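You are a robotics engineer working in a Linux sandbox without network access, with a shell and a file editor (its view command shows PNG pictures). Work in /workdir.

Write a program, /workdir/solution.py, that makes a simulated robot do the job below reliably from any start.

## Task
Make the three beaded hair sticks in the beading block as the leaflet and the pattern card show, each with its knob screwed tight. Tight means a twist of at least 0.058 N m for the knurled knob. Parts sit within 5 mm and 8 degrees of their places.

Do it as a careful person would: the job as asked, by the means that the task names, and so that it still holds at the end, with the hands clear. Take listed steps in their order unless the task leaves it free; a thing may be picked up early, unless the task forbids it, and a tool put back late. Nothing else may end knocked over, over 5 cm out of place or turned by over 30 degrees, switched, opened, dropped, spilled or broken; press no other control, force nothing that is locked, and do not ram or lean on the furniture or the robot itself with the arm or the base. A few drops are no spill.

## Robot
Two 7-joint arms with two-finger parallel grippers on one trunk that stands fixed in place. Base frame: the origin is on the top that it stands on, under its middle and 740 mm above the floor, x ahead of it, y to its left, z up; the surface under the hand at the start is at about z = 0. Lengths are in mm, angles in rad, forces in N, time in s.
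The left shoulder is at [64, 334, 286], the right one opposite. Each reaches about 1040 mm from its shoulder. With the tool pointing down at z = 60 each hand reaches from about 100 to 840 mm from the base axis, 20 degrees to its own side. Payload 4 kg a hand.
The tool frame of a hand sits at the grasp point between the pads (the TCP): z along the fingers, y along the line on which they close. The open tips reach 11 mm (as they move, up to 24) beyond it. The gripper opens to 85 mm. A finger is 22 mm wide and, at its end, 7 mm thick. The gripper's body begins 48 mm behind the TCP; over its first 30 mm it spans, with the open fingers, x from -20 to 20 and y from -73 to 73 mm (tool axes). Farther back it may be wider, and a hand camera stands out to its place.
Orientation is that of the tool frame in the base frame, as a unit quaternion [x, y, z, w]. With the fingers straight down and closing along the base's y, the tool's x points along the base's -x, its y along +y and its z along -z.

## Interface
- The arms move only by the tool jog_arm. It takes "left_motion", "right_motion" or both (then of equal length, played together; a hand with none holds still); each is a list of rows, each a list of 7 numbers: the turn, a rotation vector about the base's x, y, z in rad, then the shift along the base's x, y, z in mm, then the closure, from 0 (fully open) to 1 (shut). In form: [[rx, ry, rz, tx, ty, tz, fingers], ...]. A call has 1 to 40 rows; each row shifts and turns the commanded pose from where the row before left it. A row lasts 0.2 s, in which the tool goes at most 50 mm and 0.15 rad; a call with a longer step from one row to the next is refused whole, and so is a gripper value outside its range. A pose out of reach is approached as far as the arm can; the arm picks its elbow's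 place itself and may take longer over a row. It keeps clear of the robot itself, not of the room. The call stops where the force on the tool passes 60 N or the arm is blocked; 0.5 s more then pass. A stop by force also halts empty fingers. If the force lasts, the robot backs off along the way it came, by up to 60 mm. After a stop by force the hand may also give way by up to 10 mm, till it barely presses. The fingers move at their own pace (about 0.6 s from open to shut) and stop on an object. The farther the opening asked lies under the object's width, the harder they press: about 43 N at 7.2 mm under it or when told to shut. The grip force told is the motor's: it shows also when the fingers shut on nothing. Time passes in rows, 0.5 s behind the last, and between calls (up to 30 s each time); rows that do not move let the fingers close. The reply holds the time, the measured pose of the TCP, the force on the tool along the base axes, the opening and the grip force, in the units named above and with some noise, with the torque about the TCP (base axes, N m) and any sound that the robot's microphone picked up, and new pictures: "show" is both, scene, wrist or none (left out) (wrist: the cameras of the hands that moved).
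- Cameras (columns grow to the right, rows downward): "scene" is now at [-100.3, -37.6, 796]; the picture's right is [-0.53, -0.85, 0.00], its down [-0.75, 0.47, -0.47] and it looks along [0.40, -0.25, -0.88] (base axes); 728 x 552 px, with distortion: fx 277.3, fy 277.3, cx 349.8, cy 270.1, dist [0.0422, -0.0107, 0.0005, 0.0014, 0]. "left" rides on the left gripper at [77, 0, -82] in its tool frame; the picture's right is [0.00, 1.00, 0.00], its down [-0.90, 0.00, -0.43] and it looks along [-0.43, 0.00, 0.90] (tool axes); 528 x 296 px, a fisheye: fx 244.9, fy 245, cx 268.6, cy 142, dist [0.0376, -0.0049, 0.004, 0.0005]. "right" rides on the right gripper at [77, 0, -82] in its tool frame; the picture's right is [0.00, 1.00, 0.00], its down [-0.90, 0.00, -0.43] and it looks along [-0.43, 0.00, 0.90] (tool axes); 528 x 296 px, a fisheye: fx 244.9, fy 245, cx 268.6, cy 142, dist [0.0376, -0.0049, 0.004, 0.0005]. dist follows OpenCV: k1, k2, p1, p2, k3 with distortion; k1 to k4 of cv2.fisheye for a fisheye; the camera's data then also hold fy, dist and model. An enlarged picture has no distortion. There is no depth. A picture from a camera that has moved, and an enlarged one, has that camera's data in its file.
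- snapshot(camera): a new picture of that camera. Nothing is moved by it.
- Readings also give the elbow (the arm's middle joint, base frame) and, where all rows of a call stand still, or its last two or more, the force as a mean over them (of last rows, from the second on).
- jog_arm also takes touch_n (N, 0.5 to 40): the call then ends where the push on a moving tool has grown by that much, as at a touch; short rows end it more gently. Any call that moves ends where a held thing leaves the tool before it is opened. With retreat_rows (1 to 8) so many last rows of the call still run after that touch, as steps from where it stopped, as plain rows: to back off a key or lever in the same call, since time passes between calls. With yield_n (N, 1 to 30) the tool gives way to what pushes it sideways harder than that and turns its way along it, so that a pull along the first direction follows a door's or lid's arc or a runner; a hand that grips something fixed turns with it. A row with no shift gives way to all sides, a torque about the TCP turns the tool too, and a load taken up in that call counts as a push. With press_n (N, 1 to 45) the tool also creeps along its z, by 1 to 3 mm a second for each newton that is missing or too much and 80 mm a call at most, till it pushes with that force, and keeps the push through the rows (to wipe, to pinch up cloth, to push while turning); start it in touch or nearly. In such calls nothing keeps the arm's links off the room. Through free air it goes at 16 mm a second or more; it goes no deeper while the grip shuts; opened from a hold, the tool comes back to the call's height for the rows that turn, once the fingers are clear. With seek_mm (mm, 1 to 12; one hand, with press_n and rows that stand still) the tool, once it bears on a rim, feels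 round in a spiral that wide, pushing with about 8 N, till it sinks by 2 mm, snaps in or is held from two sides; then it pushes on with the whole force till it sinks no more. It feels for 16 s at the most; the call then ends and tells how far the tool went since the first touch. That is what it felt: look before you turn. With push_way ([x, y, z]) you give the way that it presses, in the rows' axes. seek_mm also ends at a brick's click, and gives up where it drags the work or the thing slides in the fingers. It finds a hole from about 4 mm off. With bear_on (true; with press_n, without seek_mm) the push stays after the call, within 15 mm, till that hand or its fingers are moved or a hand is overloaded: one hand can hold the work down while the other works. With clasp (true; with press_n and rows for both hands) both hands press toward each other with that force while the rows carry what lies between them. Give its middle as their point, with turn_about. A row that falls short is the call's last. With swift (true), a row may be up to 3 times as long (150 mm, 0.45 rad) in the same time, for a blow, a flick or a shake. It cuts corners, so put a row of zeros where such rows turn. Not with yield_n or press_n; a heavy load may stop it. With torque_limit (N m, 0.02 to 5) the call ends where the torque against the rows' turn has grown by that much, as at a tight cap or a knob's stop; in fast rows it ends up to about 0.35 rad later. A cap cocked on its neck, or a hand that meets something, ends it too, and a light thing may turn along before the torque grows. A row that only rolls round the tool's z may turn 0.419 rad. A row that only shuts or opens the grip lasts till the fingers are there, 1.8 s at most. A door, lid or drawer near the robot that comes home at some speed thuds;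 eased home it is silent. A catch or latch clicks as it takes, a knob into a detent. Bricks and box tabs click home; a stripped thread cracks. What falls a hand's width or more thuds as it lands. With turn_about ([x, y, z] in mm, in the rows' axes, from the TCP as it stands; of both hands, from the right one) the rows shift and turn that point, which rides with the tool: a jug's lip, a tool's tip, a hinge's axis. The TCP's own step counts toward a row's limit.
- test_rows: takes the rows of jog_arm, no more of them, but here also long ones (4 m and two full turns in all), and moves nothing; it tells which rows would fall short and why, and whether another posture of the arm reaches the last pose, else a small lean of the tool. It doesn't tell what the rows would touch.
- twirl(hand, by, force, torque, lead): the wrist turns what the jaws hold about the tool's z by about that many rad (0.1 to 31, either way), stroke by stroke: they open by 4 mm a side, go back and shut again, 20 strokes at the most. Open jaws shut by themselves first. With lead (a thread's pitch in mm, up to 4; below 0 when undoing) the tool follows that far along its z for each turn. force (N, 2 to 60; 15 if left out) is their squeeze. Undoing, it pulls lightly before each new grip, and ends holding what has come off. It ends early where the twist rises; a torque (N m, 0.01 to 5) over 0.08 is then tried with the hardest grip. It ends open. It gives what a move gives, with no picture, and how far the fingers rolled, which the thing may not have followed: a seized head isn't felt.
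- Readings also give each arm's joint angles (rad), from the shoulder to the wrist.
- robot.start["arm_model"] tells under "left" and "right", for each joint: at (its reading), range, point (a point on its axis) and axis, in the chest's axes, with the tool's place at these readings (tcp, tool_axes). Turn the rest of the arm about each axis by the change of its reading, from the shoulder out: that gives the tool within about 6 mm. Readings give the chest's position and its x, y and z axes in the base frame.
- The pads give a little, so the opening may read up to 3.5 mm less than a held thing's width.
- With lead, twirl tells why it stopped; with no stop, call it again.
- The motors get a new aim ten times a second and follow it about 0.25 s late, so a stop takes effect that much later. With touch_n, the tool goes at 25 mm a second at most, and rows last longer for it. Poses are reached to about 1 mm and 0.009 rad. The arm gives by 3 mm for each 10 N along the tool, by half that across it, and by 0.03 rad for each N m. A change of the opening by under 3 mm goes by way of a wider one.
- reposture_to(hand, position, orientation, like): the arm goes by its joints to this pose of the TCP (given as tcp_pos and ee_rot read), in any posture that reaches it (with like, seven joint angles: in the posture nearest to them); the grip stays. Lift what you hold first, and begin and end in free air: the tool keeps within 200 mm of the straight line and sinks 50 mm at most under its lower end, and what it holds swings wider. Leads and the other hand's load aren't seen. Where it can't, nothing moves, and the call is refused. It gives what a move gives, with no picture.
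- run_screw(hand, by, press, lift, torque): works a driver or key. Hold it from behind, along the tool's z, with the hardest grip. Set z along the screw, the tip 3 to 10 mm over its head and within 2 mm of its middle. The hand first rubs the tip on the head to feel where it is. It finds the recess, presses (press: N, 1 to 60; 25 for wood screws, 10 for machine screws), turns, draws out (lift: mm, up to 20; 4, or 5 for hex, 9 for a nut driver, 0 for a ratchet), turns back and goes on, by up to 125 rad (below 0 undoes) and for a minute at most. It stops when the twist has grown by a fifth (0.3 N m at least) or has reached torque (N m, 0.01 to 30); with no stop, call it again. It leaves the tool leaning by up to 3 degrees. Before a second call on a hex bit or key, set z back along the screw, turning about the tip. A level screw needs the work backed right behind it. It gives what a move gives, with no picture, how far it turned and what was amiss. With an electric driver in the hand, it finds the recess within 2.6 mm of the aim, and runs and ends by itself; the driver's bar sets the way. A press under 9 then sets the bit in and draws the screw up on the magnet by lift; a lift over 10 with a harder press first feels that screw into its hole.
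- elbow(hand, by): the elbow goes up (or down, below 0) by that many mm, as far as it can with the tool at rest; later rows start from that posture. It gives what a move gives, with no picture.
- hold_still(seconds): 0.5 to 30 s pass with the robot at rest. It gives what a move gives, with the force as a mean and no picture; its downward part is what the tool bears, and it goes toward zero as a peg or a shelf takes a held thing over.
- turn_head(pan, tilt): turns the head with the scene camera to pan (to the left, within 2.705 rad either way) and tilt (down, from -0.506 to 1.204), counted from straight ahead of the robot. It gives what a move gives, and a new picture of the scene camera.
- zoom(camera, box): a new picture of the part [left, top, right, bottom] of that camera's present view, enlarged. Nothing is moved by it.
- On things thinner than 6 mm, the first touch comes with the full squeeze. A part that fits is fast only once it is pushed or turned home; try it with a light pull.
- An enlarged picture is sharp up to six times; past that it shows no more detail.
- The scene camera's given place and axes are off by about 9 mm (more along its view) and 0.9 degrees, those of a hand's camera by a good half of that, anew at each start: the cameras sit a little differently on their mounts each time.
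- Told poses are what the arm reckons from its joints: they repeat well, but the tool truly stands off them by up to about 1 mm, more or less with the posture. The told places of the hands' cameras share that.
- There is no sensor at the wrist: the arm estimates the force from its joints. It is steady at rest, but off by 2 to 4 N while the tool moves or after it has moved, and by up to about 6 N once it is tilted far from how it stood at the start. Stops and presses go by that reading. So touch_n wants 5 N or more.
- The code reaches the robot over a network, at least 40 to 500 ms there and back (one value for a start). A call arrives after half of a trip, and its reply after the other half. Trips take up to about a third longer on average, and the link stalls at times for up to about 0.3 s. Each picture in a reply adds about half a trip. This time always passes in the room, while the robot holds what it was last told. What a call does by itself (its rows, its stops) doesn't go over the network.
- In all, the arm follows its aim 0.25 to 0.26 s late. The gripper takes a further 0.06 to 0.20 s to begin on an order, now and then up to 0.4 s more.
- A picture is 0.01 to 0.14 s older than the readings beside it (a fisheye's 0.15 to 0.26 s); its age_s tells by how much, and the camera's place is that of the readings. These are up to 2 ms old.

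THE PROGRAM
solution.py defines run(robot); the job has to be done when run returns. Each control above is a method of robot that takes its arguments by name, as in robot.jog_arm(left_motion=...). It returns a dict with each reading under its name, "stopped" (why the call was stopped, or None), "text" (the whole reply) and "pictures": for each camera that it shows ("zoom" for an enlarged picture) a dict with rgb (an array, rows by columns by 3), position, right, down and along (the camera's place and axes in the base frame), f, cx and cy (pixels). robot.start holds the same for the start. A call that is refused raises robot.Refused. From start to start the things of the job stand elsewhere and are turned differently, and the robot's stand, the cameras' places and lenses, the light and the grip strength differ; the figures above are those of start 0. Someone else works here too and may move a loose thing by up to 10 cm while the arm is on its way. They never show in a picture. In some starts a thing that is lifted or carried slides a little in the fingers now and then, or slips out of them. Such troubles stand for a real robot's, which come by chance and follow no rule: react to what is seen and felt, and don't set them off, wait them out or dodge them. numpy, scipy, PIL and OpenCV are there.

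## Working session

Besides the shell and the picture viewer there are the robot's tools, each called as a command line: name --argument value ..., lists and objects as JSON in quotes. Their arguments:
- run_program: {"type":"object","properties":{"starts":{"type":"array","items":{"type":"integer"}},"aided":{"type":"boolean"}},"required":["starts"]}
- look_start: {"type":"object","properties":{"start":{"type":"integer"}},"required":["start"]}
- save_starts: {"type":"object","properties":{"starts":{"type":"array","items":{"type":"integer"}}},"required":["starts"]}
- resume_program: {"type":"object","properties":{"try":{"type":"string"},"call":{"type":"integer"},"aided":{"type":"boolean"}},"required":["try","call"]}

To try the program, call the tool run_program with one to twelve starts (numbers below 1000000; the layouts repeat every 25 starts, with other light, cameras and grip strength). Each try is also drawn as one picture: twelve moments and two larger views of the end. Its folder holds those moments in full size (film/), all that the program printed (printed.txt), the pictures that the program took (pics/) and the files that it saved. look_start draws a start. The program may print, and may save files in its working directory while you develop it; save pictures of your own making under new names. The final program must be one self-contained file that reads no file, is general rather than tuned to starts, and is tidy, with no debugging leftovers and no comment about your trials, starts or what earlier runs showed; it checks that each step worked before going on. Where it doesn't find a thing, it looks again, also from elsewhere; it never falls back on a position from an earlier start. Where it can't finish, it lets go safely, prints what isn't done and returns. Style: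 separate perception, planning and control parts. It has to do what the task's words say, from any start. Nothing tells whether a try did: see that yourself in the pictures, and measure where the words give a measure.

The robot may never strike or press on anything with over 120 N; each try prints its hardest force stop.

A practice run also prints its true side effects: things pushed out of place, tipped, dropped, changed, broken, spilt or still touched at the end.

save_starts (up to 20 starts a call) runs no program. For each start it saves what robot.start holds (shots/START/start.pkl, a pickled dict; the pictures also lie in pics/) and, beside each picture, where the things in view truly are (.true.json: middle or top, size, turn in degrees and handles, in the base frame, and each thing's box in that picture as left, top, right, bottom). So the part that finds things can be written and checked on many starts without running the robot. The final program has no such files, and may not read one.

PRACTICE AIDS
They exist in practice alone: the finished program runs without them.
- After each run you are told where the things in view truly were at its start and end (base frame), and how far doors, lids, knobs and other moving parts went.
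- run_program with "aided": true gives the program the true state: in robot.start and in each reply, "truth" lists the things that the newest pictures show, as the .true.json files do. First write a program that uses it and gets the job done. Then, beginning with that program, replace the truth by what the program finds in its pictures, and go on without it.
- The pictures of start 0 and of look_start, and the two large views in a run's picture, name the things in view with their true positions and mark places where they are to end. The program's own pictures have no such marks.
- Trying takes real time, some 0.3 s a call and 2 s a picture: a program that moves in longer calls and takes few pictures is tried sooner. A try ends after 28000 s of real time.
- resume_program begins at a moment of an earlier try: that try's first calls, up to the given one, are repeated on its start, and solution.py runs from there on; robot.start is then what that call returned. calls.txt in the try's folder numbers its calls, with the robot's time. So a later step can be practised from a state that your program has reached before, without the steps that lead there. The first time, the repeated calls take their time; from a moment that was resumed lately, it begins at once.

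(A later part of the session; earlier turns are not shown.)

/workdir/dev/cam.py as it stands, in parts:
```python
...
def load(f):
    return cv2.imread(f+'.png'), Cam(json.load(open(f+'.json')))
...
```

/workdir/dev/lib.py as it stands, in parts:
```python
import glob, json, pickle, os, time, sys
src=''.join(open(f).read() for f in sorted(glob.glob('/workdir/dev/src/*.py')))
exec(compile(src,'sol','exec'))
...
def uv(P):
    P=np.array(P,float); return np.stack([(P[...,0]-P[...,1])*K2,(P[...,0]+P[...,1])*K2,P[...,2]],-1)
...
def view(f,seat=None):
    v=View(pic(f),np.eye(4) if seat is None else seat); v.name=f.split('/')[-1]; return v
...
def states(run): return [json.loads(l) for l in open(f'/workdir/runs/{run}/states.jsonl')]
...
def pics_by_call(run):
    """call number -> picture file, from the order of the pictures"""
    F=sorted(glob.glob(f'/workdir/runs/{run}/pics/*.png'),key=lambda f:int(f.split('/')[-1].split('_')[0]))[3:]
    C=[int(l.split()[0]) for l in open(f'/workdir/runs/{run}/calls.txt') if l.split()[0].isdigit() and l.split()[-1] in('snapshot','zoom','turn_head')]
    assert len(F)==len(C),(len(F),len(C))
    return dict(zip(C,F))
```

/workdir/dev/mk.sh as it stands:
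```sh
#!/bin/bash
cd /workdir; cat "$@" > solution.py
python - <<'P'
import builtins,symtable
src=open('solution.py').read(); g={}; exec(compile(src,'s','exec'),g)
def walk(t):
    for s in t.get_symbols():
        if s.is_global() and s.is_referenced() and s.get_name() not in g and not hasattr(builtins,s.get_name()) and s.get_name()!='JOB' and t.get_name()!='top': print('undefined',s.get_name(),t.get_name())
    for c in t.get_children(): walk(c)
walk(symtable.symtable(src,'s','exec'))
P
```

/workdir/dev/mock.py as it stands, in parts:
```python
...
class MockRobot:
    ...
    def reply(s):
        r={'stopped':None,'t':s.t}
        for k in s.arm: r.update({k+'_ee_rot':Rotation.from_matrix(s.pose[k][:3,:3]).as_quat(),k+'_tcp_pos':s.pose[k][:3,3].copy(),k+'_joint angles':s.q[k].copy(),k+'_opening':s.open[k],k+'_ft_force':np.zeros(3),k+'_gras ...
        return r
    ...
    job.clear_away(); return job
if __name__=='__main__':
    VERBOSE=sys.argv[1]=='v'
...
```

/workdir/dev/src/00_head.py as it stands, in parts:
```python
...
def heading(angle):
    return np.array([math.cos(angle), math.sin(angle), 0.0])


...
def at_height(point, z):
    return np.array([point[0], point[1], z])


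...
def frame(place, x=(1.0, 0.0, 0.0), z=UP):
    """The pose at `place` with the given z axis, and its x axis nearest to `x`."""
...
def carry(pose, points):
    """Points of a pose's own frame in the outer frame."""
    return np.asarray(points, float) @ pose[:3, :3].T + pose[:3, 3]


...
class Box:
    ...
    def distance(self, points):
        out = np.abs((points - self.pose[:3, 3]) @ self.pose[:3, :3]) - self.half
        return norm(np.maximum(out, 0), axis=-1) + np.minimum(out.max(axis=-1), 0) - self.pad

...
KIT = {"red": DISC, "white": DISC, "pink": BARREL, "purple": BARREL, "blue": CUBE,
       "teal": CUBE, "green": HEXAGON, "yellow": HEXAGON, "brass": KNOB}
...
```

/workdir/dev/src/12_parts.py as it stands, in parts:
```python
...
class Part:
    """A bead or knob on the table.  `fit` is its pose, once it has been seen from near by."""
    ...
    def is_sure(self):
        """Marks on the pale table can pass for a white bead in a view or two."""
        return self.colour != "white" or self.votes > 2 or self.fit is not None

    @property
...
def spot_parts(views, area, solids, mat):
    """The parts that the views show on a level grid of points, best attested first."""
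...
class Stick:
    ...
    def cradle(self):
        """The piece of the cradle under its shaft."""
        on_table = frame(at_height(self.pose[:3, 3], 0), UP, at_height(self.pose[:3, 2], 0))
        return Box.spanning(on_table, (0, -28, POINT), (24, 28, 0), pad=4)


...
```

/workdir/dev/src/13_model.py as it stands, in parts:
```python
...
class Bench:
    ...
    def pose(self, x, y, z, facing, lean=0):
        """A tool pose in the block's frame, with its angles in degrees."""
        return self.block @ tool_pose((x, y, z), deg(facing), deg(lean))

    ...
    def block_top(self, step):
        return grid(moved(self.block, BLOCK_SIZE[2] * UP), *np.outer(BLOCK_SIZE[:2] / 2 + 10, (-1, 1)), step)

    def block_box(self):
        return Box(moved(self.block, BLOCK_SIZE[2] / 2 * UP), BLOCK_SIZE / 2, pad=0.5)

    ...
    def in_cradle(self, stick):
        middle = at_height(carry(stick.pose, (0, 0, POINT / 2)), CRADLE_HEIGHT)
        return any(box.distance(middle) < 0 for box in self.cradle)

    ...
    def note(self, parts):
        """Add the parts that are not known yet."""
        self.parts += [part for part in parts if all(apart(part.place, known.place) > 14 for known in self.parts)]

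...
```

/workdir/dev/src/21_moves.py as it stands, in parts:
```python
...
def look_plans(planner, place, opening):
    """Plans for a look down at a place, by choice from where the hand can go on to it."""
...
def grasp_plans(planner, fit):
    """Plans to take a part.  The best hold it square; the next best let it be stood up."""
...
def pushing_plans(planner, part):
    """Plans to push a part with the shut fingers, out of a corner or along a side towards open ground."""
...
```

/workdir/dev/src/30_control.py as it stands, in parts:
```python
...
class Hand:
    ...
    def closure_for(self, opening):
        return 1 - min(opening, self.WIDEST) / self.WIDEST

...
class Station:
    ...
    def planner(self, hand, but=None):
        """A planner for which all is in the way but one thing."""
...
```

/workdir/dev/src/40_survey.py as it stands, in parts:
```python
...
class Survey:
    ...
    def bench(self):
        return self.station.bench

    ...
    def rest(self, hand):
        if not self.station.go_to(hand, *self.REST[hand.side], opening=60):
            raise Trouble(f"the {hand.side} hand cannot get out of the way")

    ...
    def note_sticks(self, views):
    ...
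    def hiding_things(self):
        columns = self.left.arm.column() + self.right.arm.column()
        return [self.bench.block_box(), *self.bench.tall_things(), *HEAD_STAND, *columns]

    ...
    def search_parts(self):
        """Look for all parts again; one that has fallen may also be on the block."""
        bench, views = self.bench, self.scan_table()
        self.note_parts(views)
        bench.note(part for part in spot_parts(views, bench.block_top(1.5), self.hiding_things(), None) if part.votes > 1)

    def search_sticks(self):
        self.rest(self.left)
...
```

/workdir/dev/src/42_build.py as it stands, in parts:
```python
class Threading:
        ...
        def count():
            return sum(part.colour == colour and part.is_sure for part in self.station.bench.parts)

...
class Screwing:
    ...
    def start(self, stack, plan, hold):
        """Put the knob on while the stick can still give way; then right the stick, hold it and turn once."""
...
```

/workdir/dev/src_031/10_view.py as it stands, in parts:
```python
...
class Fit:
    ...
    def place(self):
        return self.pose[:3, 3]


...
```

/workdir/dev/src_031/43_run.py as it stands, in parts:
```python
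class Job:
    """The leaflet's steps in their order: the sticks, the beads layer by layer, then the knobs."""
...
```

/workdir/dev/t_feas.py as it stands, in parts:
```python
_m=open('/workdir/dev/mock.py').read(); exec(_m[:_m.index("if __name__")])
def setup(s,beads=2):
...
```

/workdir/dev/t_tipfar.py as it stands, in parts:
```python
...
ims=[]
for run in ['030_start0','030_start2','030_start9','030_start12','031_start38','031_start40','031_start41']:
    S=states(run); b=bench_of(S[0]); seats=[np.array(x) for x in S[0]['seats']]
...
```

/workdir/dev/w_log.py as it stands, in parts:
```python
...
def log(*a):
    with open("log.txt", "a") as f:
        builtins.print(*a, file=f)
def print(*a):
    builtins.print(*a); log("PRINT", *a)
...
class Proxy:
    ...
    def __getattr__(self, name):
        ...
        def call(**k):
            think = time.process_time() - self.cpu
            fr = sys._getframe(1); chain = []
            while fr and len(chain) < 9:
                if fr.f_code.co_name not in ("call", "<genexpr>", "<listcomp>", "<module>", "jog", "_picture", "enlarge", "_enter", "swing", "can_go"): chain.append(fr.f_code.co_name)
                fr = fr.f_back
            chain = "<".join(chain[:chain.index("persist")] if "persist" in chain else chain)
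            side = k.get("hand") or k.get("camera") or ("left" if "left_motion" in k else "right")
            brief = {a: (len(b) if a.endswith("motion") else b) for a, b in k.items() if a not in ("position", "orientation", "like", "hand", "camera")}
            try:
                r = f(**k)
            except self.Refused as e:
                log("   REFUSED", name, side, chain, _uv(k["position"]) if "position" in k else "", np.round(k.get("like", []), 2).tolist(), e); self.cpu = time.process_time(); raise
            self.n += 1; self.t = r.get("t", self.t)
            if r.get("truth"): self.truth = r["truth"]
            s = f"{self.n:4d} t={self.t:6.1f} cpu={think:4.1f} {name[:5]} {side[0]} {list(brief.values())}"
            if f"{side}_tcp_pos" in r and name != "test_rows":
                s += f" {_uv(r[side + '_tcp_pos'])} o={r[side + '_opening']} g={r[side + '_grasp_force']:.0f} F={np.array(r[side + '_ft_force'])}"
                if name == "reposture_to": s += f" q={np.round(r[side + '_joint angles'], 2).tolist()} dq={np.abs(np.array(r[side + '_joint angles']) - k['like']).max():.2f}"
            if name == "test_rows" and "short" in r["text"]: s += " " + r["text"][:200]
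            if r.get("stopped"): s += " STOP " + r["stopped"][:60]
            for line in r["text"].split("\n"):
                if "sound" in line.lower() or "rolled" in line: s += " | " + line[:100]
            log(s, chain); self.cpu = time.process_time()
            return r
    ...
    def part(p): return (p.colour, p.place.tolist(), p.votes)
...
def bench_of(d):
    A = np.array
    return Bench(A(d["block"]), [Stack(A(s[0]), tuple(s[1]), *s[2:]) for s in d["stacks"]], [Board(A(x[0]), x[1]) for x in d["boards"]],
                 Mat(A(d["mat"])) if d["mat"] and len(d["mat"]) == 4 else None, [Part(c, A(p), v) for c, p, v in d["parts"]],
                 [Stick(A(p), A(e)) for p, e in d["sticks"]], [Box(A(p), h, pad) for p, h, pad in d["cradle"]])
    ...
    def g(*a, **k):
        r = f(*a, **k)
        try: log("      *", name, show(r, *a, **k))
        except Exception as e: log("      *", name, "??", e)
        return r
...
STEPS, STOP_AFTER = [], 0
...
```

```bash
cd /workdir; cat > dev/t_onblock.py <<'E'
exec(open('/workdir/dev/mock.py').read().split("if __name__")[0])
d=states('031_start40')[6]; b=bench_of(d); b.parts=[]
robot=MockRobot()
for k,q in zip(('left','right'),d['joints']): robot.q[k]=np.array(q); robot.pose[k]=robot.arm[k].place(robot.q[k])[2][0]
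robot.start.update(robot.reply())
job=Job(robot); st=job.station; st.bench=b; job.survey.rest(st.left); job.survey.rest(st.right)
for colour in sys.argv[1:]:
  for x,y in [(-100,0),(-75,-14),(-75,14),(-50,0),(-37,10),(-20,-10),(0,14),(0,-14),(37,0),(58,10),(92,0),(103,-12)]:
    sh=KIT[colour]; p=Part(colour,carry(b.block,(x,y,50+sh.height/2)),5); p.fit=Fit(sh,frame(p.place,heading(.3)),1,1); b.parts=[p]; out=[]
    t=time.time()
    for hand in (st.right,st.left):
        pl=st.planner(hand,p)
        lk=next(look_plans(pl,p.place,28),None); g=next(grasp_plans(pl,p.fit),None)
        out.append(f'{hand.side} look {lk and round(lk.cost)} take {g and (round(g.cost),round(math.degrees(math.atan2(g.way[-1][2,0],-g.way[-1][2,2]))))}')
        if g: break
    else:
        for hand in (st.right,st.left):
            q=next(pushing_plans(st.planner(hand,p),p),None); out.append(f'push {hand.side} {q and (round(q.cost),uv(q.way[-1][:3,3]-q.way[-2][:3,3]).round().tolist())}')
            if q: break
    print(colour,x,y,out,round(time.time()-t))
E
(python dev/t_onblock.py red > /tmp/a.txt 2>&1 & python dev/t_onblock.py teal > /tmp/b.txt 2>&1; wait); cat /tmp/a.txt /tmp/b.txt
```

```text
red -100 0 ['right look 13 take (28, 48)'] 3
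red -75 -14 ['right look 13 take None', 'left look 13 take None', 'push right None', 'push left None'] 42
red -75 14 ['right look 13 take (17, -35)'] 1
red -50 0 ['right look 13 take None', 'left look 13 take None', 'push right None', 'push left None'] 49
red -37 10 ['right look 13 take (21, -35)'] 2
red -20 -10 ['right look 13 take None', 'left look 20 take None', 'push right None', 'push left None'] 50
red 0 14 ['right look 13 take (17, -35)'] 1
red 0 -14 ['right look 13 take None', 'left look 21 take None', 'push right (11, [-44.0, -25.0, 0.0])'] 23
red 37 0 ['right look 13 take None', 'left look 21 take None', 'push right None', 'push left None'] 47
red 58 10 ['right look 13 take None', 'left look 21 take None', 'push right (8, [49.0, 13.0, 0.0])'] 25
red 92 0 ['right look 13 take (14, -35)'] 2
red 103 -12 ['right look 9 take (12, -25)'] 2
teal -100 0 ['right look 13 take (19, -35)'] 1
teal -75 -14 ['right look 13 take (37, 68)'] 4
teal -75 14 ['right look 13 take (28, -25)'] 2
teal -50 0 ['right look 13 take None', 'left look 13 take None', 'push right None', 'push left None'] 41
teal -37 10 ['right look 13 take (33, 36)'] 2
teal -20 -10 ['right look 13 take None', 'left look 20 take None', 'push right None', 'push left None'] 47
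teal 0 14 ['right look 13 take (28, -35)'] 2
teal 0 -14 ['right look 13 take (31, 68)'] 2
teal 37 0 ['right look 13 take (35, 68)'] 3
teal 58 10 ['right look 13 take (53, 68)'] 4
teal 92 0 ['right look 13 take (24, -25)'] 3
teal 103 -12 ['right look 9 take (11, -25)'] 1
```

```bash
cd /workdir; cat > dev/w_inj.py <<'E'

# ---- injected drops
class Dropping(Proxy):
    def __init__(self, robot):
        Proxy.__init__(self, robot)
        rng = np.random.default_rng(int(abs(robot.start["left_tcp_pos"][0] * 10)))
        self.todo = {int(rng.integers(1, 4)): ["carry", "hover", "descent", "carry"][int(rng.integers(4))]}
        for step, kind in zip(rng.choice(np.arange(4, 16), 4, replace=False), ["carry", "sight", "descent", "sight"]): self.todo[int(step)] = kind
        self.todo[int(rng.integers(16, 19))] = ["carry", "sight", "descent"][int(rng.integers(3))]
        log("SCHEDULE", self.todo)
    def __getattr__(self, name):
        f = Proxy.__getattr__(self, name)
        if name not in ("jog_arm", "reposture_to"): return f
        def call(**k):
            kind = self.todo.get(len(STEPS))
            side = k.get("hand") or ("left" if "left_motion" in k else "right")
            hand = getattr(JOB.station, side)
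            if kind is None or hand.load is None: return f(**k)
            fr = sys._getframe(1); chain = []
            while fr: chain.append(fr.f_code.co_name); fr = fr.f_back
            jog = Proxy.__getattr__(self, "jog_arm"); key = side + "_motion"
            if kind == "carry" and name == "reposture_to" and ("come_over" in chain or "insert" in chain):
                q = (hand.joints + np.array(k["like"])) / 2; p = hand.arm.place(q)[2][0]
                try: f(hand=side, position=p[:3, 3].tolist(), like=q.tolist(), orientation=Rotation.from_matrix(p[:3, :3]).as_quat().tolist())
                except self.Refused: pass
            elif kind == "sight" and "put_on" in chain and "line_up" in chain: pass
            elif kind == "hover" and "goes_in" in chain: pass
            elif kind == "descent" and "feel_to" in chain and ("put_on" in chain or "goes_in" in chain):
                jog(**{key: k[key][:8 if "goes_in" in chain else 4]}, touch_n=8)
            else: return f(**k)
            log("DROP", kind); del self.todo[len(STEPS)]
            c = hand.closure_for(hand.opening + 6)
            jog(**{key: [[0, 0, 0, 0, 0, 0, c]]})
            r = jog(**{key: [[0, 0, 0, 0, 0, 0, 1]]})
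            r["stopped"] = f"stopped ({side} hand): the held thing left the tool; the commanded pose is now the measured one"
            return r
        return call
def guarded(f, robot):
    try: f(Dropping(robot))
    except Exception:
        log(traceback.format_exc()); builtins.print(traceback.format_exc()[-700:])
E
sed -i 's/"can_go"): chain/"can_go", "guarded", "_run_code", "_run_module_as_main"): chain/' dev/w_log.py
dev/mk.sh dev/src/*.py dev/w_log.py dev/w_inj.py; python - <<'E'
import json,numpy as np,pickle
for s in (7,8,10,11):
    st=pickle.load(open(f'/workdir/shots/{s}/start.pkl','rb'))
    rng = np.random.default_rng(int(abs(st["left_tcp_pos"][0] * 10)))
    todo = {int(rng.integers(1, 4)): ["carry", "hover", "descent", "carry"][int(rng.integers(4))]}
    for step, kind in zip(rng.choice(np.arange(4, 16), 4, replace=False), ["carry", "sight", "descent", "sight"]): todo[int(step)] = kind
    todo[int(rng.integers(16, 19))] = ["carry", "sight", "descent"][int(rng.integers(3))]
    print(s,todo)
E
python dev/t_39.py 2>&1 | head -3
```

```text
7 {1: 'hover', 15: 'carry', 7: 'sight', 4: 'descent', 6: 'sight', 17: 'descent'}
8 {1: 'hover', 7: 'carry', 13: 'sight', 14: 'descent', 4: 'sight', 17: 'carry'}
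10 {2: 'carry', 4: 'carry', 8: 'sight', 12: 'descent', 5: 'sight', 17: 'descent'}
11 {3: 'descent', 6: 'carry', 12: 'sight', 15: 'descent', 9: 'sight', 18: 'descent'}
[ 195.97 -124.4    31.34] [ 0.7  -0.71 -0.03] [375.36 -32.62 415.68]
[190.73 -32.56  20.64] [ 0.7  -0.71  0.01] [375.36 -32.62 415.68]
cradle [ 142.97 -123.83   12.  ] [12. 28. 53.] 4
```

```bash
cd /workdir; cat > dev/t_sv3.py <<'E'
exec(open('/workdir/dev/mock.py').read().split("TRUE={}")[0])
for run in sys.argv[1:]:
    d=states(run)[0]; b=bench_of(d); seats=[np.array(x) for x in d['seats']]
    P=pics_by_call(run); L={int(l.split()[0]):l for l in open(f'/workdir/runs/{run}/log.txt') if l.split() and l.split()[0].isdigit()}
    scan=[view(P[c],seats[1]) for c in P if 'scan<' in L[c] and c<d['call']]
    left=[view(P[c],seats[0]) for c in P if 'snaps l' in L[c] and 'calibrate' not in L[c] and c<d['call']]
    robot=MockRobot(); job=Job(robot); job.station.bench=b; b.cradle=[]; b.sticks=[]
    job.survey.note_sticks(left+scan); print(run,[(uv(s.pose[:3,3]).round(1).tolist()) for s in b.sticks])
    b.cradle=[s.cradle() for s in b.sticks]; print([b.in_cradle(s) for s in b.sticks])
    job.survey.scan_table=lambda: scan
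    job.survey.search_parts(); print(len(b.parts),[(p.colour,uv(p.place).round().tolist(),p.votes) for p in b.parts if p.is_on_block or p.votes<3])
    later=[c for c in P if 'scan<' in L[c] and c>d['call']]
    for k in range(0,min(len(later),36),12):
        dd=[s for s in states(run) if s['call']<later[k]][-1]; job.station.bench=b=bench_of(dd)
        job.survey.scan_table=lambda: [view(P[c],seats[1]) for c in later[k:k+12]]
        job.survey.search_parts(); print('  later',[(p.colour,uv(p.place).round().tolist(),p.votes) for p in b.parts])
E
python dev/t_sv3.py 031_start39 031_start38 031_start40 030_start2
```

```text
031_start39 [[190.7, -127.1, 20.0], [190.1, -80.7, 20.0], [190.4, -32.6, 20.0]]
[True, True, True]
17 [('green', [540.0, -69.0, 57.0], 2), ('green', [500.0, -68.0, 57.0], 2)]
031_start38 [[191.4, -127.8, 20.0], [190.4, -32.0, 19.2], [191.3, -80.2, 18.0]]
[True, True, True]
18 [('white', [524.0, -72.0, 59.0], 4), ('brass', [534.0, -39.0, 57.0], 2), ('white', [473.0, -72.0, 59.0], 2)]
  later [('brass', [527.0, -36.0, 57.0], 3), ('brass', [336.0, -28.0, 57.0], 2), ('brass', [453.0, -32.0, 57.0], 2)]
  later []
  later [('brass', [530.0, -34.0, 57.0], 4), ('brass', [368.0, -32.0, 57.0], 2), ('brass', [512.0, -32.0, 57.0], 2)]
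031_start40 [[191.9, -30.8, 19.4], [191.8, -126.5, 20.0], [190.2, -79.0, 17.8]]
[True, True, True]
17 [('brass', [496.0, -16.0, 7.0], 1), ('brass', [530.0, -29.0, 57.0], 2)]
030_start2 [[191.0, -128.6, 20.0], [189.7, -32.8, 19.9], [189.7, -80.9, 19.6]]
[True, True, True]
17 [('brass', [517.0, 148.0, 7.0], 2), ('brass', [740.0, -326.0, 7.0], 1), ('white', [544.0, -73.0, 59.0], 2)]
```

```bash
cd /workdir; python - <<'E'
def sub(f,a,b,n=1):
    p='/workdir/dev/src/'+f; s=open(p).read(); assert s.count(a)==n,(f,a,s.count(a)); open(p,'w').write(s.replace(a,b))
sub('12_parts.py','''        """Marks on the pale table can pass for a white bead in a view or two."""
        return self.colour != "white" or self.votes > 2 or self.fit is not None
''','''        """From afar, marks on the pale table can pass for a white bead, and the block's grain for brass."""
        return self.fit is not None or not self.is_on_block and (self.colour != "white" or self.votes > 2)
''')
sub('40_survey.py','''        bench.note(part for part in spot_parts(views, bench.block_top(1.5), self.hiding_things(), None) if part.votes > 1)
''','''        bench.note(part for part in spot_parts(views, bench.block_top(1.5), self.hiding_things(), None)
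                   if part.votes > 1 and bench.block_box().distance(at_height(part.place, 20)) < 0)
''')
E
python dev/t_sv3.py 031_start39 031_start38; dev/mk.sh dev/src/*.py dev/w_log.py dev/w_inj.py
```

```text
031_start39 [[190.7, -127.1, 20.0], [190.1, -80.7, 20.0], [190.4, -32.6, 20.0]]
[True, True, True]
15 []
031_start38 [[191.4, -127.8, 20.0], [190.4, -32.0, 19.2], [191.3, -80.2, 18.0]]
[True, True, True]
16 [('brass', [534.0, -39.0, 57.0], 2)]
  later [('brass', [527.0, -36.0, 57.0], 3), ('brass', [336.0, -28.0, 57.0], 2), ('brass', [453.0, -32.0, 57.0], 2)]
  later []
  later [('brass', [530.0, -34.0, 57.0], 4), ('brass', [368.0, -32.0, 57.0], 2), ('brass', [512.0, -32.0, 57.0], 2)]
```

run_program --starts '[7,8,10,11]' --aided true

```text
start 7: the program ran to its end; ended at 1714 s after 919 calls; force stops 0; side effects: none; picture: runs/033_start7/film.png
truly, at the start (base frame, mm): hair stick middle [29.0, -210.0, 20.0], turned 45.0 degrees; cube bead middle [447.0, -355.0, 7.0], turned 126.0 degrees; disc bead middle [296.0, -249.0, 5.0], turned -19.0 degrees; barrel bead middle [640.0, -588.0, 7.0], turned 174.0 degrees; hexagon bead middle [360.0, -288.0, 6.0], turned 135.0 degrees; hair stick middle [63.0, -176.0, 20.0], turned 45.0 degrees; barrel bead middle [515.0, -486.0, 7.0], turned 169.0 degrees; hexagon bead middle [527.0, -449.0, 6.0], turned 133.0 degrees; cube bead middle [623.0, -686.0, 7.0], turned 10.0 degrees; disc bead middle [131.0, -401.0, 5.0], turned -67.0 degrees; hair stick middle [97.0, -142.0, 20.0], turned 45.0 degrees; disc bead middle [587.0, -496.0, 5.0], turned 126.0 degrees; cube bead middle [410.0, -550.0, 15.0], turned 22.0 degrees; hexagon bead middle [165.0, -441.0, 6.0], turned -11.0 degrees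; barrel bead middle [305.0, -623.0, 7.0], turned -23.0 degrees; knurled knob middle [369.0, -733.0, 8.0], turned -70.0 degrees
truly, at the end (base frame, mm): hair stick middle [277.0, -331.0, 89.0], turned -22.0 degrees; cube bead middle [223.0, -276.0, 124.0], turned 137.0 degrees; disc bead middle [329.0, -382.0, 121.0], turned -72.0 degrees; barrel bead middle [329.0, -380.0, 159.0], turned 155.0 degrees; hexagon bead middle [277.0, -329.0, 137.0], turned 104.0 degrees; hair stick middle [329.0, -383.0, 89.0], turned -25.0 degrees; barrel bead middle [277.0, -329.0, 124.0], turned 164.0 degrees; hexagon bead middle [224.0, -276.0, 160.0], turned 160.0 degrees; cube bead middle [278.0, -329.0, 150.0], turned 44.0 degrees; disc bead middle [278.0, -328.0, 161.0], turned -8.0 degrees; hair stick middle [223.0, -277.0, 89.0], turned -57.0 degrees; disc bead middle [224.0, -276.0, 135.0], turned 146.0 degrees; cube bead middle [329.0, -381.0, 133.0], turned 44.0 degrees; hexagon bead middle [329.0, -381.0, 146.0], turned 38.0 degrees; barrel bead middle [224.0, -276.0, 147.0], turned 35.0 degrees; knurled knob middle [224.0, -275.0, 173.0], turned 8.0 degrees
trying again: the right hand was stopped: stopped (right hand): the held thing left the tool; the commanded pose is now the measured one
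trying again: neither hand can get at the white part
trying again: the right hand was stopped: stopped (right hand): the held thing left the tool; the commanded pose is now the measured one
trying again: the right hand was stopped: stopped (right hand): the held thing left the tool; the commanded pose is now the measured one
trying again: the right hand was stopped: stopped in row 1 (right hand): the held thing left the tool; the commanded pose is now the measured one
stick 1 is done
stick 2 is done
stick 3 is done

start 8: the program ran to its end; ended at 1267 s after 885 calls; force stops 0; side effects: none; picture: runs/033_start8/film.png
truly, at the start (base frame, mm): hair stick middle [29.0, -210.0, 20.0], turned 45.0 degrees; cube bead middle [213.0, -413.0, 7.0], turned 161.0 degrees; disc bead middle [265.0, -404.0, 5.0], turned -29.0 degrees; barrel bead middle [448.0, -428.0, 7.0], turned 154.0 degrees; hexagon bead middle [628.0, -516.0, 6.0], turned 150.0 degrees; hair stick middle [63.0, -176.0, 20.0], turned 45.0 degrees; barrel bead middle [459.0, -363.0, 7.0], turned 127.0 degrees; hexagon bead middle [414.0, -315.0, 6.0], turned 29.0 degrees; cube bead middle [421.0, -572.0, 15.0], turned 127.0 degrees; disc bead middle [455.0, -792.0, 5.0], turned -134.0 degrees; hair stick middle [97.0, -142.0, 20.0], turned 45.0 degrees; disc bead middle [301.0, -615.0, 5.0], turned 92.0 degrees; cube bead middle [274.0, -464.0, 7.0], turned -111.0 degrees; hexagon bead middle [626.0, -583.0, 6.0], turned 97.0 degrees; barrel bead middle [181.0, -452.0, 7.0], turned 91.0 degrees; knurled knob middle [545.0, -473.0, 8.0], turned -161.0 degrees
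truly, at the end (base frame, mm): hair stick middle [277.0, -332.0, 89.0], turned -21.0 degrees; cube bead middle [279.0, -332.0, 150.0], turned 46.0 degrees; disc bead middle [329.0, -384.0, 122.0], turned -14.0 degrees; barrel bead middle [328.0, -383.0, 159.0], turned 169.0 degrees; hexagon bead middle [279.0, -332.0, 137.0], turned 167.0 degrees; hair stick middle [329.0, -384.0, 89.0], turned -30.0 degrees; barrel bead middle [278.0, -332.0, 124.0], turned 126.0 degrees; hexagon bead middle [228.0, -280.0, 160.0], turned -94.0 degrees; cube bead middle [227.0, -279.0, 124.0], turned -61.0 degrees; disc bead middle [279.0, -332.0, 162.0], turned -29.0 degrees; hair stick middle [225.0, -279.0, 89.0], turned -75.0 degrees; disc bead middle [227.0, -280.0, 135.0], turned 116.0 degrees; cube bead middle [329.0, -384.0, 133.0], turned -45.0 degrees; hexagon bead middle [329.0, -383.0, 146.0], turned 45.0 degrees; barrel bead middle [227.0, -280.0, 147.0], turned 87.0 degrees; knurled knob middle [228.0, -280.0, 173.0], turned 167.0 degrees
trying again: the right hand was stopped: stopped (right hand): the held thing left the tool; the commanded pose is now the measured one
trying again: the right hand was stopped: stopped (right hand): the held thing left the tool; the commanded pose is now the measured one
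trying again: the white part is not where it was
trying again: the white part is not where it was
trying again: the right hand was stopped: stopped (right hand): the held thing left the tool; the commanded pose is now the measured one
trying again: the right hand was stopped: stopped (right hand): the held thing left the tool; the commanded pose is now the measured one
trying again: something slipped out of the right hand
trying again: the left hand cannot get out of the way
trying again: the left hand cannot get out of the way
trying again: the left hand cannot get out of the way
trying again: the left hand cannot get out of the way
trying again: the left hand cannot get out of the way
trying again: the left hand cannot get out of the way
giving up: the left hand cannot get out of the way
the left hand stays where it is: the left hand cannot get out of the way
stick 1 is done
stick 2 is not done: its knob is not tight
stick 3 is not done: its knob is not tight

start 10: the program ran to its end; ended at 593 s after 301 calls; force stops 0; side effects: none; picture: runs/033_start10/film.png
truly, at the start (base frame, mm): hair stick middle [29.0, -210.0, 20.0], turned 45.0 degrees; cube bead middle [148.0, -337.0, 7.0], turned -152.0 degrees; disc bead middle [462.0, -384.0, 5.0], turned 54.0 degrees; barrel bead middle [454.0, -504.0, 15.0], turned -67.0 degrees; hexagon bead middle [208.0, -364.0, 6.0], turned 151.0 degrees; hair stick middle [63.0, -176.0, 20.0], turned 45.0 degrees; barrel bead middle [364.0, -698.0, 7.0], turned -101.0 degrees; hexagon bead middle [400.0, -728.0, 6.0], turned 154.0 degrees; cube bead middle [225.0, -493.0, 7.0], turned 50.0 degrees; disc bead middle [272.0, -482.0, 5.0], turned -56.0 degrees; hair stick middle [97.0,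 -142.0, 20.0], turned 45.0 degrees; disc bead middle [526.0, -404.0, 5.0], turned -13.0 degrees; cube bead middle [205.0, -199.0, 7.0], turned 61.0 degrees; hexagon bead middle [270.0, -572.0, 6.0], turned -55.0 degrees; barrel bead middle [293.0, -443.0, 7.0], turned -54.0 degrees; knurled knob middle [633.0, -477.0, 8.0], turned -23.0 degrees
truly, at the end (base frame, mm): hair stick middle [432.0, -402.0, 6.0], turned -124.0 degrees; cube bead middle [148.0, -337.0, 7.0], turned -152.0 degrees; disc bead middle [472.0, -361.0, 5.0], turned 79.0 degrees; barrel bead middle [454.0, -504.0, 15.0], turned -67.0 degrees; hexagon bead middle [208.0, -364.0, 6.0], turned 151.0 degrees; hair stick middle [329.0, -385.0, 89.0], turned -34.0 degrees; barrel bead middle [364.0, -698.0, 7.0], turned -101.0 degrees; hexagon bead middle [400.0, -728.0, 6.0], turned 154.0 degrees; cube bead middle [225.0, -493.0, 7.0], turned 50.0 degrees; disc bead middle [272.0, -482.0, 5.0], turned -56.0 degrees; hair stick middle [276.0, -334.0, 89.0], turned -50.0 degrees; disc bead middle [526.0, -404.0, 5.0], turned -13.0 degrees; cube bead middle [205.0, -199.0, 7.0], turned 61.0 degrees; hexagon bead middle [270.0, -572.0, 6.0], turned -55.0 degrees; barrel bead middle [293.0, -443.0, 7.0], turned -54.0 degrees; knurled knob middle [633.0, -477.0, 8.0], turned -23.0 degrees
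trying again: the left hand was stopped: stopped (left hand): the held thing left the tool; the commanded pose is now the measured one
trying again: the left hand has no way to where it is needed
trying again: the left hand has no way to where it is needed
trying again: the left hand has no way to where it is needed
trying again: the left hand has no way to where it is needed
trying again: the left hand has no way to where it is needed
giving up: the left hand has no way to where it is needed
stick 1 is not done: it is not in the block, the teal bead is not on, the white bead is not on, the pink bead is not on, the yellow bead is not on, its knob is not tight
stick 2 is not done: the purple bead is not on, the yellow bead is not on, the teal bead is not on, the red bead is not on, its knob is not tight
stick 3 is not done: the white bead is not on, the blue bead is not on, the green bead is not on, the pink bead is not on, its knob is not tight

start 11: the program ran to its end; ended at 1970 s after 1115 calls; force stops 0; side effects: sticks bead disc on the floor; sticks bead barrel on the floor; picture: runs/033_start11/film.png
truly, at the start (base frame, mm): hair stick middle [29.0, -210.0, 20.0], turned 45.0 degrees; cube bead middle [533.0, -472.0, 7.0], turned 19.0 degrees; disc bead middle [459.0, -485.0, 13.0], turned 41.0 degrees; barrel bead middle [412.0, -730.0, 7.0], turned -44.0 degrees; hexagon bead middle [161.0, -480.0, 6.0], turned 143.0 degrees; hair stick middle [63.0, -176.0, 20.0], turned 45.0 degrees; barrel bead middle [205.0, -495.0, 7.0], turned 162.0 degrees; hexagon bead middle [270.0, -438.0, 6.0], turned 83.0 degrees; cube bead middle [374.0, -532.0, 15.0], turned 73.0 degrees; disc bead middle [336.0, -293.0, 5.0], turned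 -102.0 degrees; hair stick middle [97.0, -142.0, 20.0], turned 45.0 degrees; disc bead middle [233.0, -457.0, 5.0], turned 70.0 degrees; cube bead middle [513.0, -590.0, 15.0], turned -67.0 degrees; hexagon bead middle [436.0, -304.0, 6.0], turned -142.0 degrees; barrel bead middle [549.0, -769.0, 7.0], turned -175.0 degrees; knurled knob middle [570.0, -541.0, 8.0], turned -87.0 degrees
truly, at the end (base frame, mm): hair stick middle [275.0, -331.0, 89.0], turned -23.0 degrees; cube bead middle [225.0, -279.0, 124.0], turned 53.0 degrees; disc bead middle [1134.0, -543.0, -735.0], turned 139.0 degrees; barrel bead middle [225.0, -279.0, 147.0], turned -39.0 degrees; hexagon bead middle [226.0, -279.0, 160.0], turned 169.0 degrees; hair stick middle [631.0, -513.0, 6.0], turned 154.0 degrees; barrel bead middle [275.0, -331.0, 124.0], turned -173.0 degrees; hexagon bead middle [274.0, -330.0, 137.0], turned 99.0 degrees; cube bead middle [273.0, -330.0, 150.0], turned 130.0 degrees; disc bead middle [274.0, -330.0, 161.0], turned -137.0 degrees; hair stick middle [224.0, -279.0, 89.0], turned -57.0 degrees; disc bead middle [225.0, -279.0, 135.0], turned 94.0 degrees; cube bead middle [530.0, -460.0, 7.0], turned -168.0 degrees; hexagon bead middle [519.0, -629.0, 14.0], turned 25.0 degrees; knurled knob middle [226.0, -278.0, 173.0], turned 17.0 degrees; knurled knob middle [554.0, -519.0, 7.0], turned 168.0 degrees
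trying again: the right hand was stopped: stopped (right hand): the held thing left the tool; the commanded pose is now the measured one
trying again: the right hand was stopped: stopped (right hand): the held thing left the tool; the commanded pose is now the measured one
trying again: the right hand was stopped: stopped (right hand): the held thing left the tool; the commanded pose is now the measured one
trying again: the pin's tip is not to be seen
trying again: the right hand was stopped: stopped (right hand): the held thing left the tool; the commanded pose is now the measured one
trying again: something is in the way of the fingers
trying again: something is in the way of the fingers
trying again: something is in the way of the fingers
trying again: something is in the way of the fingers
trying again: the brass part is not where it was
giving up: the brass part is not where it was
stick 1 is done
stick 2 is done
stick 3 is not done: its knob is not tight
```

```bash
cd /workdir; grep -n "PRINT\|DROP\|==== STEP\|SCHED" runs/033_start11/log.txt | cut -c1-140 | tail -42; n=$(grep -n "==== STEP add_knob" runs/033_start11/log.txt | tail -1 | cut -d: -f1); sed -n "$((n+18)),$((n+62))p" runs/033_start11/log.txt | grep -v "hold_\|test_" | cut -c1-230
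```

```text
1:SCHEDULE {3: 'descent', 6: 'carry', 12: 'sight', 15: 'descent', 9: 'sight', 18: 'descent'}
2:==== STEP run [] t 0
81:==== STEP stand [array([505.5, -40.2,  50. ])] t 122.1
113:==== STEP stand [array([430.5, -40.2,  50. ])] t 172.8
144:==== STEP stand [array([355.5, -40.2,  50. ])] t 220.4
172:DROP descent
179:==== STEP add_bead [array([355.5, -40.2,  50. ])] t 268.0
215:==== STEP add_bead [array([430.5, -40.2,  50. ])] t 314.8
276:==== STEP add_bead [array([505.5, -40.2,  50. ])] t 395.7
323:DROP carry
326:PRINT trying again: the right hand was stopped: stopped (right hand): the held thing left the tool; the commanded pose is now the measur
362:==== STEP add_bead [array([355.5, -40.2,  50. ])] t 500.2
417:==== STEP add_bead [array([430.5, -40.2,  50. ])] t 572.5
474:==== STEP add_bead [array([505.5, -40.2,  50. ])] t 640.1
501:DROP sight
510:PRINT trying again: the right hand was stopped: stopped (right hand): the held thing left the tool; the commanded pose is now the measur
589:==== STEP add_bead [array([355.5, -40.2,  50. ])] t 773.0
623:==== STEP add_bead [array([430.5, -40.2,  50. ])] t 811.5
658:==== STEP add_bead [array([505.5, -40.2,  50. ])] t 848.0
684:DROP sight
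693:PRINT trying again: the right hand was stopped: stopped (right hand): the held thing left the tool; the commanded pose is now the measur
752:==== STEP add_bead [array([355.5, -40.2,  50. ])] t 954.6
808:==== STEP add_bead [array([430.5, -40.2,  50. ])] t 1020.4
843:==== STEP add_bead [array([505.5, -40.2,  50. ])] t 1057.8
873:DROP descent
885:==== STEP add_knob [array([355.5, -40.2,  50. ])] t 1101.5
960:==== STEP add_knob [array([430.5, -40.2,  50. ])] t 1293.5
1037:==== STEP add_knob [array([505.5, -40.2,  50. ])] t 1508.8
1075:DROP descent
1095:PRINT trying again: the pin's tip is not to be seen
1098:PRINT trying again: the right hand was stopped: stopped (right hand): the held thing left the tool; the commanded pose is now the measu
1261:PRINT trying again: something is in the way of the fingers
1283:PRINT trying again: something is in the way of the fingers
1305:PRINT trying again: something is in the way of the fingers
1325:PRINT trying again: something is in the way of the fingers
1344:PRINT trying again: the brass part is not where it was
1356:PRINT giving up: the brass part is not where it was
1360:PRINT stick 1 is done
1361:PRINT stick 2 is done
1362:PRINT stick 3 is not done: its knob is not tight
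 864 t=1531.1 cpu= 0.0 jog_a r [2] [572.   84.2  81. ] o=26.0 g=0 F=[ 0.   0.1 -1.9] glide<reach<take<go_for<fetch<add_knob
 865 t=1534.3 cpu= 0.0 jog_a r [12, 8] [571.7  83.7  25.7] o=26.0 g=0 F=[-0.3  1.3  0.4] feel_to<pick_up<take<go_for<fetch<add_knob
 866 t=1535.6 cpu= 0.0 jog_a r [1] [571.8  83.7  25.9] o=13.3 g=41 F=[ 0.2  0.1 -0.1] grip<pick_up<take<go_for<fetch<add_knob
 867 t=1537.7 cpu= 0.0 jog_a r [6] [571.8  83.7 196.2] o=13.3 g=41 F=[-0.7  1.2 -2.6] glide<pick_up<take<go_for<fetch<add_knob
 869 t=1540.0 cpu= 0.0 jog_a r [6] [700.5 -70.4  89.5] o=13.3 g=41 F=[ 0.4  1.8 -0.9] glide<reach<go_to<add_knob
 870 t=1544.7 cpu= 0.4 repos l [] [495.8  34.2 256.7] o=60.0 g=0 F=[-1.2  1.3  2.5] q=[0.8, 0.97, -0.01, 0.79, -0.85, 1.33, -1.53] dq=0.01 reach<add_knob
 872 t=1546.4 cpu= 0.0 jog_a l [1] [495.7  34.1 256.3] o=28.1 g=0 F=[-0.6  1.   1.6] open_to<reach<add_knob
 873 t=1547.9 cpu= 0.0 jog_a l [4] [502.  -10.3 107.3] o=28.1 g=0 F=[-0.2  1.1  1.8] glide<reach<add_knob
 874 t=1550.1 cpu= 0.0 jog_a l [7, 10] [504.7 -34.3  84.9] o=28.1 g=0 F=[-1.4  0.6  0.4] feel_to<add_knob
 875 t=1559.5 cpu= 0.2 repos r [] [505.4 -39.9 261.1] o=13.3 g=41 F=[ 0.5  0.2 -2.9] q=[-0.29, -0.02, -0.09, 2.04, 0.0, 1.12, 0.99] dq=0.09 reach<come_over<screw_on<add_knob
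 877 t=1560.7 cpu= 0.0 jog_a r [1] [504.9 -43.8 225.4] o=13.3 g=40 F=[-0.2 -0.2 -1. ] glide<sight<put_on<start<screw_on<add_knob
 879 t=1562.0 cpu= 0.0 zoom r [[229, 135, 317, 223]] close_up<sight<put_on<start<screw_on<add_knob
      * measure_held (array([-0.2,  0. , 18.4]), 'q=0.71 at=[-0.2  0.1 18.4] axis=[0.0, 0.0, -1.0]', array([505.2, -44.2, 207.9]), 'TRUE barrel bead [500.6 -45.3 159. ] tilt 3 yaw -153.0')
      * measure_tip (array([499.8, -46. , 173. ]), array([ -5.8,  -5.9, 123. ]), 'TRUE hair stick [502.8 -41.7  89. ] tilt 3 yaw -30.0')
 880 t=1564.2 cpu= 0.2 jog_a r [4] [499.8 -45.8 203.8] o=13.3 g=40 F=[-0.4  0.  -1.9] glide<line_up<put_on<start<screw_on<add_knob
 881 t=1565.7 cpu= 0.0 jog_a r [4, 8] [499.6 -45.9 200.3] o=13.3 g=41 F=[ 1.1  0.5 -0.7] feel_to<put_on<start<screw_on<add_knob
DROP descent
 882 t=1567.1 cpu= 0.0 jog_a r [1] [499.6 -45.8 200.4] o=19.2 g=0 F=[ 0.4  0.6 -0.2] feel_to<put_on<start<screw_on<add_knob
 883 t=1568.3 cpu= 0.0 jog_a r [1] [499.4 -45.9 200.4] o=13.6 g=40 F=[ 0.2  1.  -0.6] feel_to<put_on<start<screw_on<add_knob
 884 t=1569.2 cpu= 0.0 jog_a r [1] [498.9 -46.  212.6] o=13.6 g=42 F=[-0.1  0.4 -2.4] glide<put_on<start<screw_on<add_knob
 885 t=1570.2 cpu= 0.0 jog_a r [1] [506.1 -43.5 227.5] o=13.6 g=41 F=[-0.2  2.  -2. ] glide<sight<put_on<start<screw_on<add_knob
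 887 t=1571.5 cpu= 0.0 zoom r [[230, 133, 318, 221]] close_up<sight<put_on<start<screw_on<add_knob
      * measure_held (array([-0.2,  0.1, 19.9]), 'q=0.61 at=[ 2.1  0.5 19.9] axis=[0.0, 0.0, -1.0]', array([506.4, -41.7, 207.7]), 'TRUE barrel bead [505.6 -43.1 186. ] tilt 2 yaw -153.0')
      * measure_tip None
 888 t=1573.0 cpu= 0.2 jog_a r [1] [505.1 -45.9 237.6] o=13.6 g=41 F=[ 0.3  0.  -1.9] glide<sight<put_on<start<screw_on<add_knob
 890 t=1574.2 cpu= 0.0 zoom r [[230, 127, 318, 215]] close_up<sight<put_on<start<screw_on<add_knob
      * measure_held (array([ 2.1,  0.5, 19.9]), 'q=0.61 at=[ 2.3  0.4 19.9] axis=[0.0, 0.0, -1.0]', array([505.1, -43.7, 217.3]), 'TRUE barrel bead [504.9 -45.3 195. ] tilt 2 yaw -153.0')
      * measure_tip None
 892 t=1577.0 cpu= 0.0 jog_a r [1] [504.9 -46.  261.2] o=13.3 g=40 F=[-0.8  1.4 -3. ] glide<rise<put_on<start<screw_on<add_knob
 894 t=1579.2 cpu= 0.0 jog_a r [1] [504.9 -46.  260.9] o=13.3 g=40 F=[-0.3  1.5 -2.4] glide<rise<screw_on<add_knob
 895 t=1585.1 cpu= 0.0 repos r [] [ 521.  -190.2  200.2] o=13.3 g=41 F=[0.5 0.5 1. ] q=[-0.87, 0.27, 0.66, 2.22, -0.62, 1.25, -0.44] dq=0.02 reach<go_to<rest<add_knob
 896 t=1587.7 cpu= 0.0 jog_a l [9] [495.6  34.3 256.1] o=28.1 g=0 F=[-0.3  1.5  0.7] glide<add_knob
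PRINT trying again: the pin's tip is not to be seen
 898 t=1590.7 cpu= 0.0 repos r [] [ 548.  -199.4  152. ] o=0.0 g=31 F=[ 0.2 -0.2  0.2] q=[-0.76, 0.38, 0.44, 2.09, -0.43, 1.09, -0.37] dq=0.44 STOP stopped (right hand): the held thing left the tool; the comm reach<go_to<add_knob
PRINT trying again: the right hand was stopped: stopped (right hand): the held thing left the tool; the commanded pose is now the measured one
```

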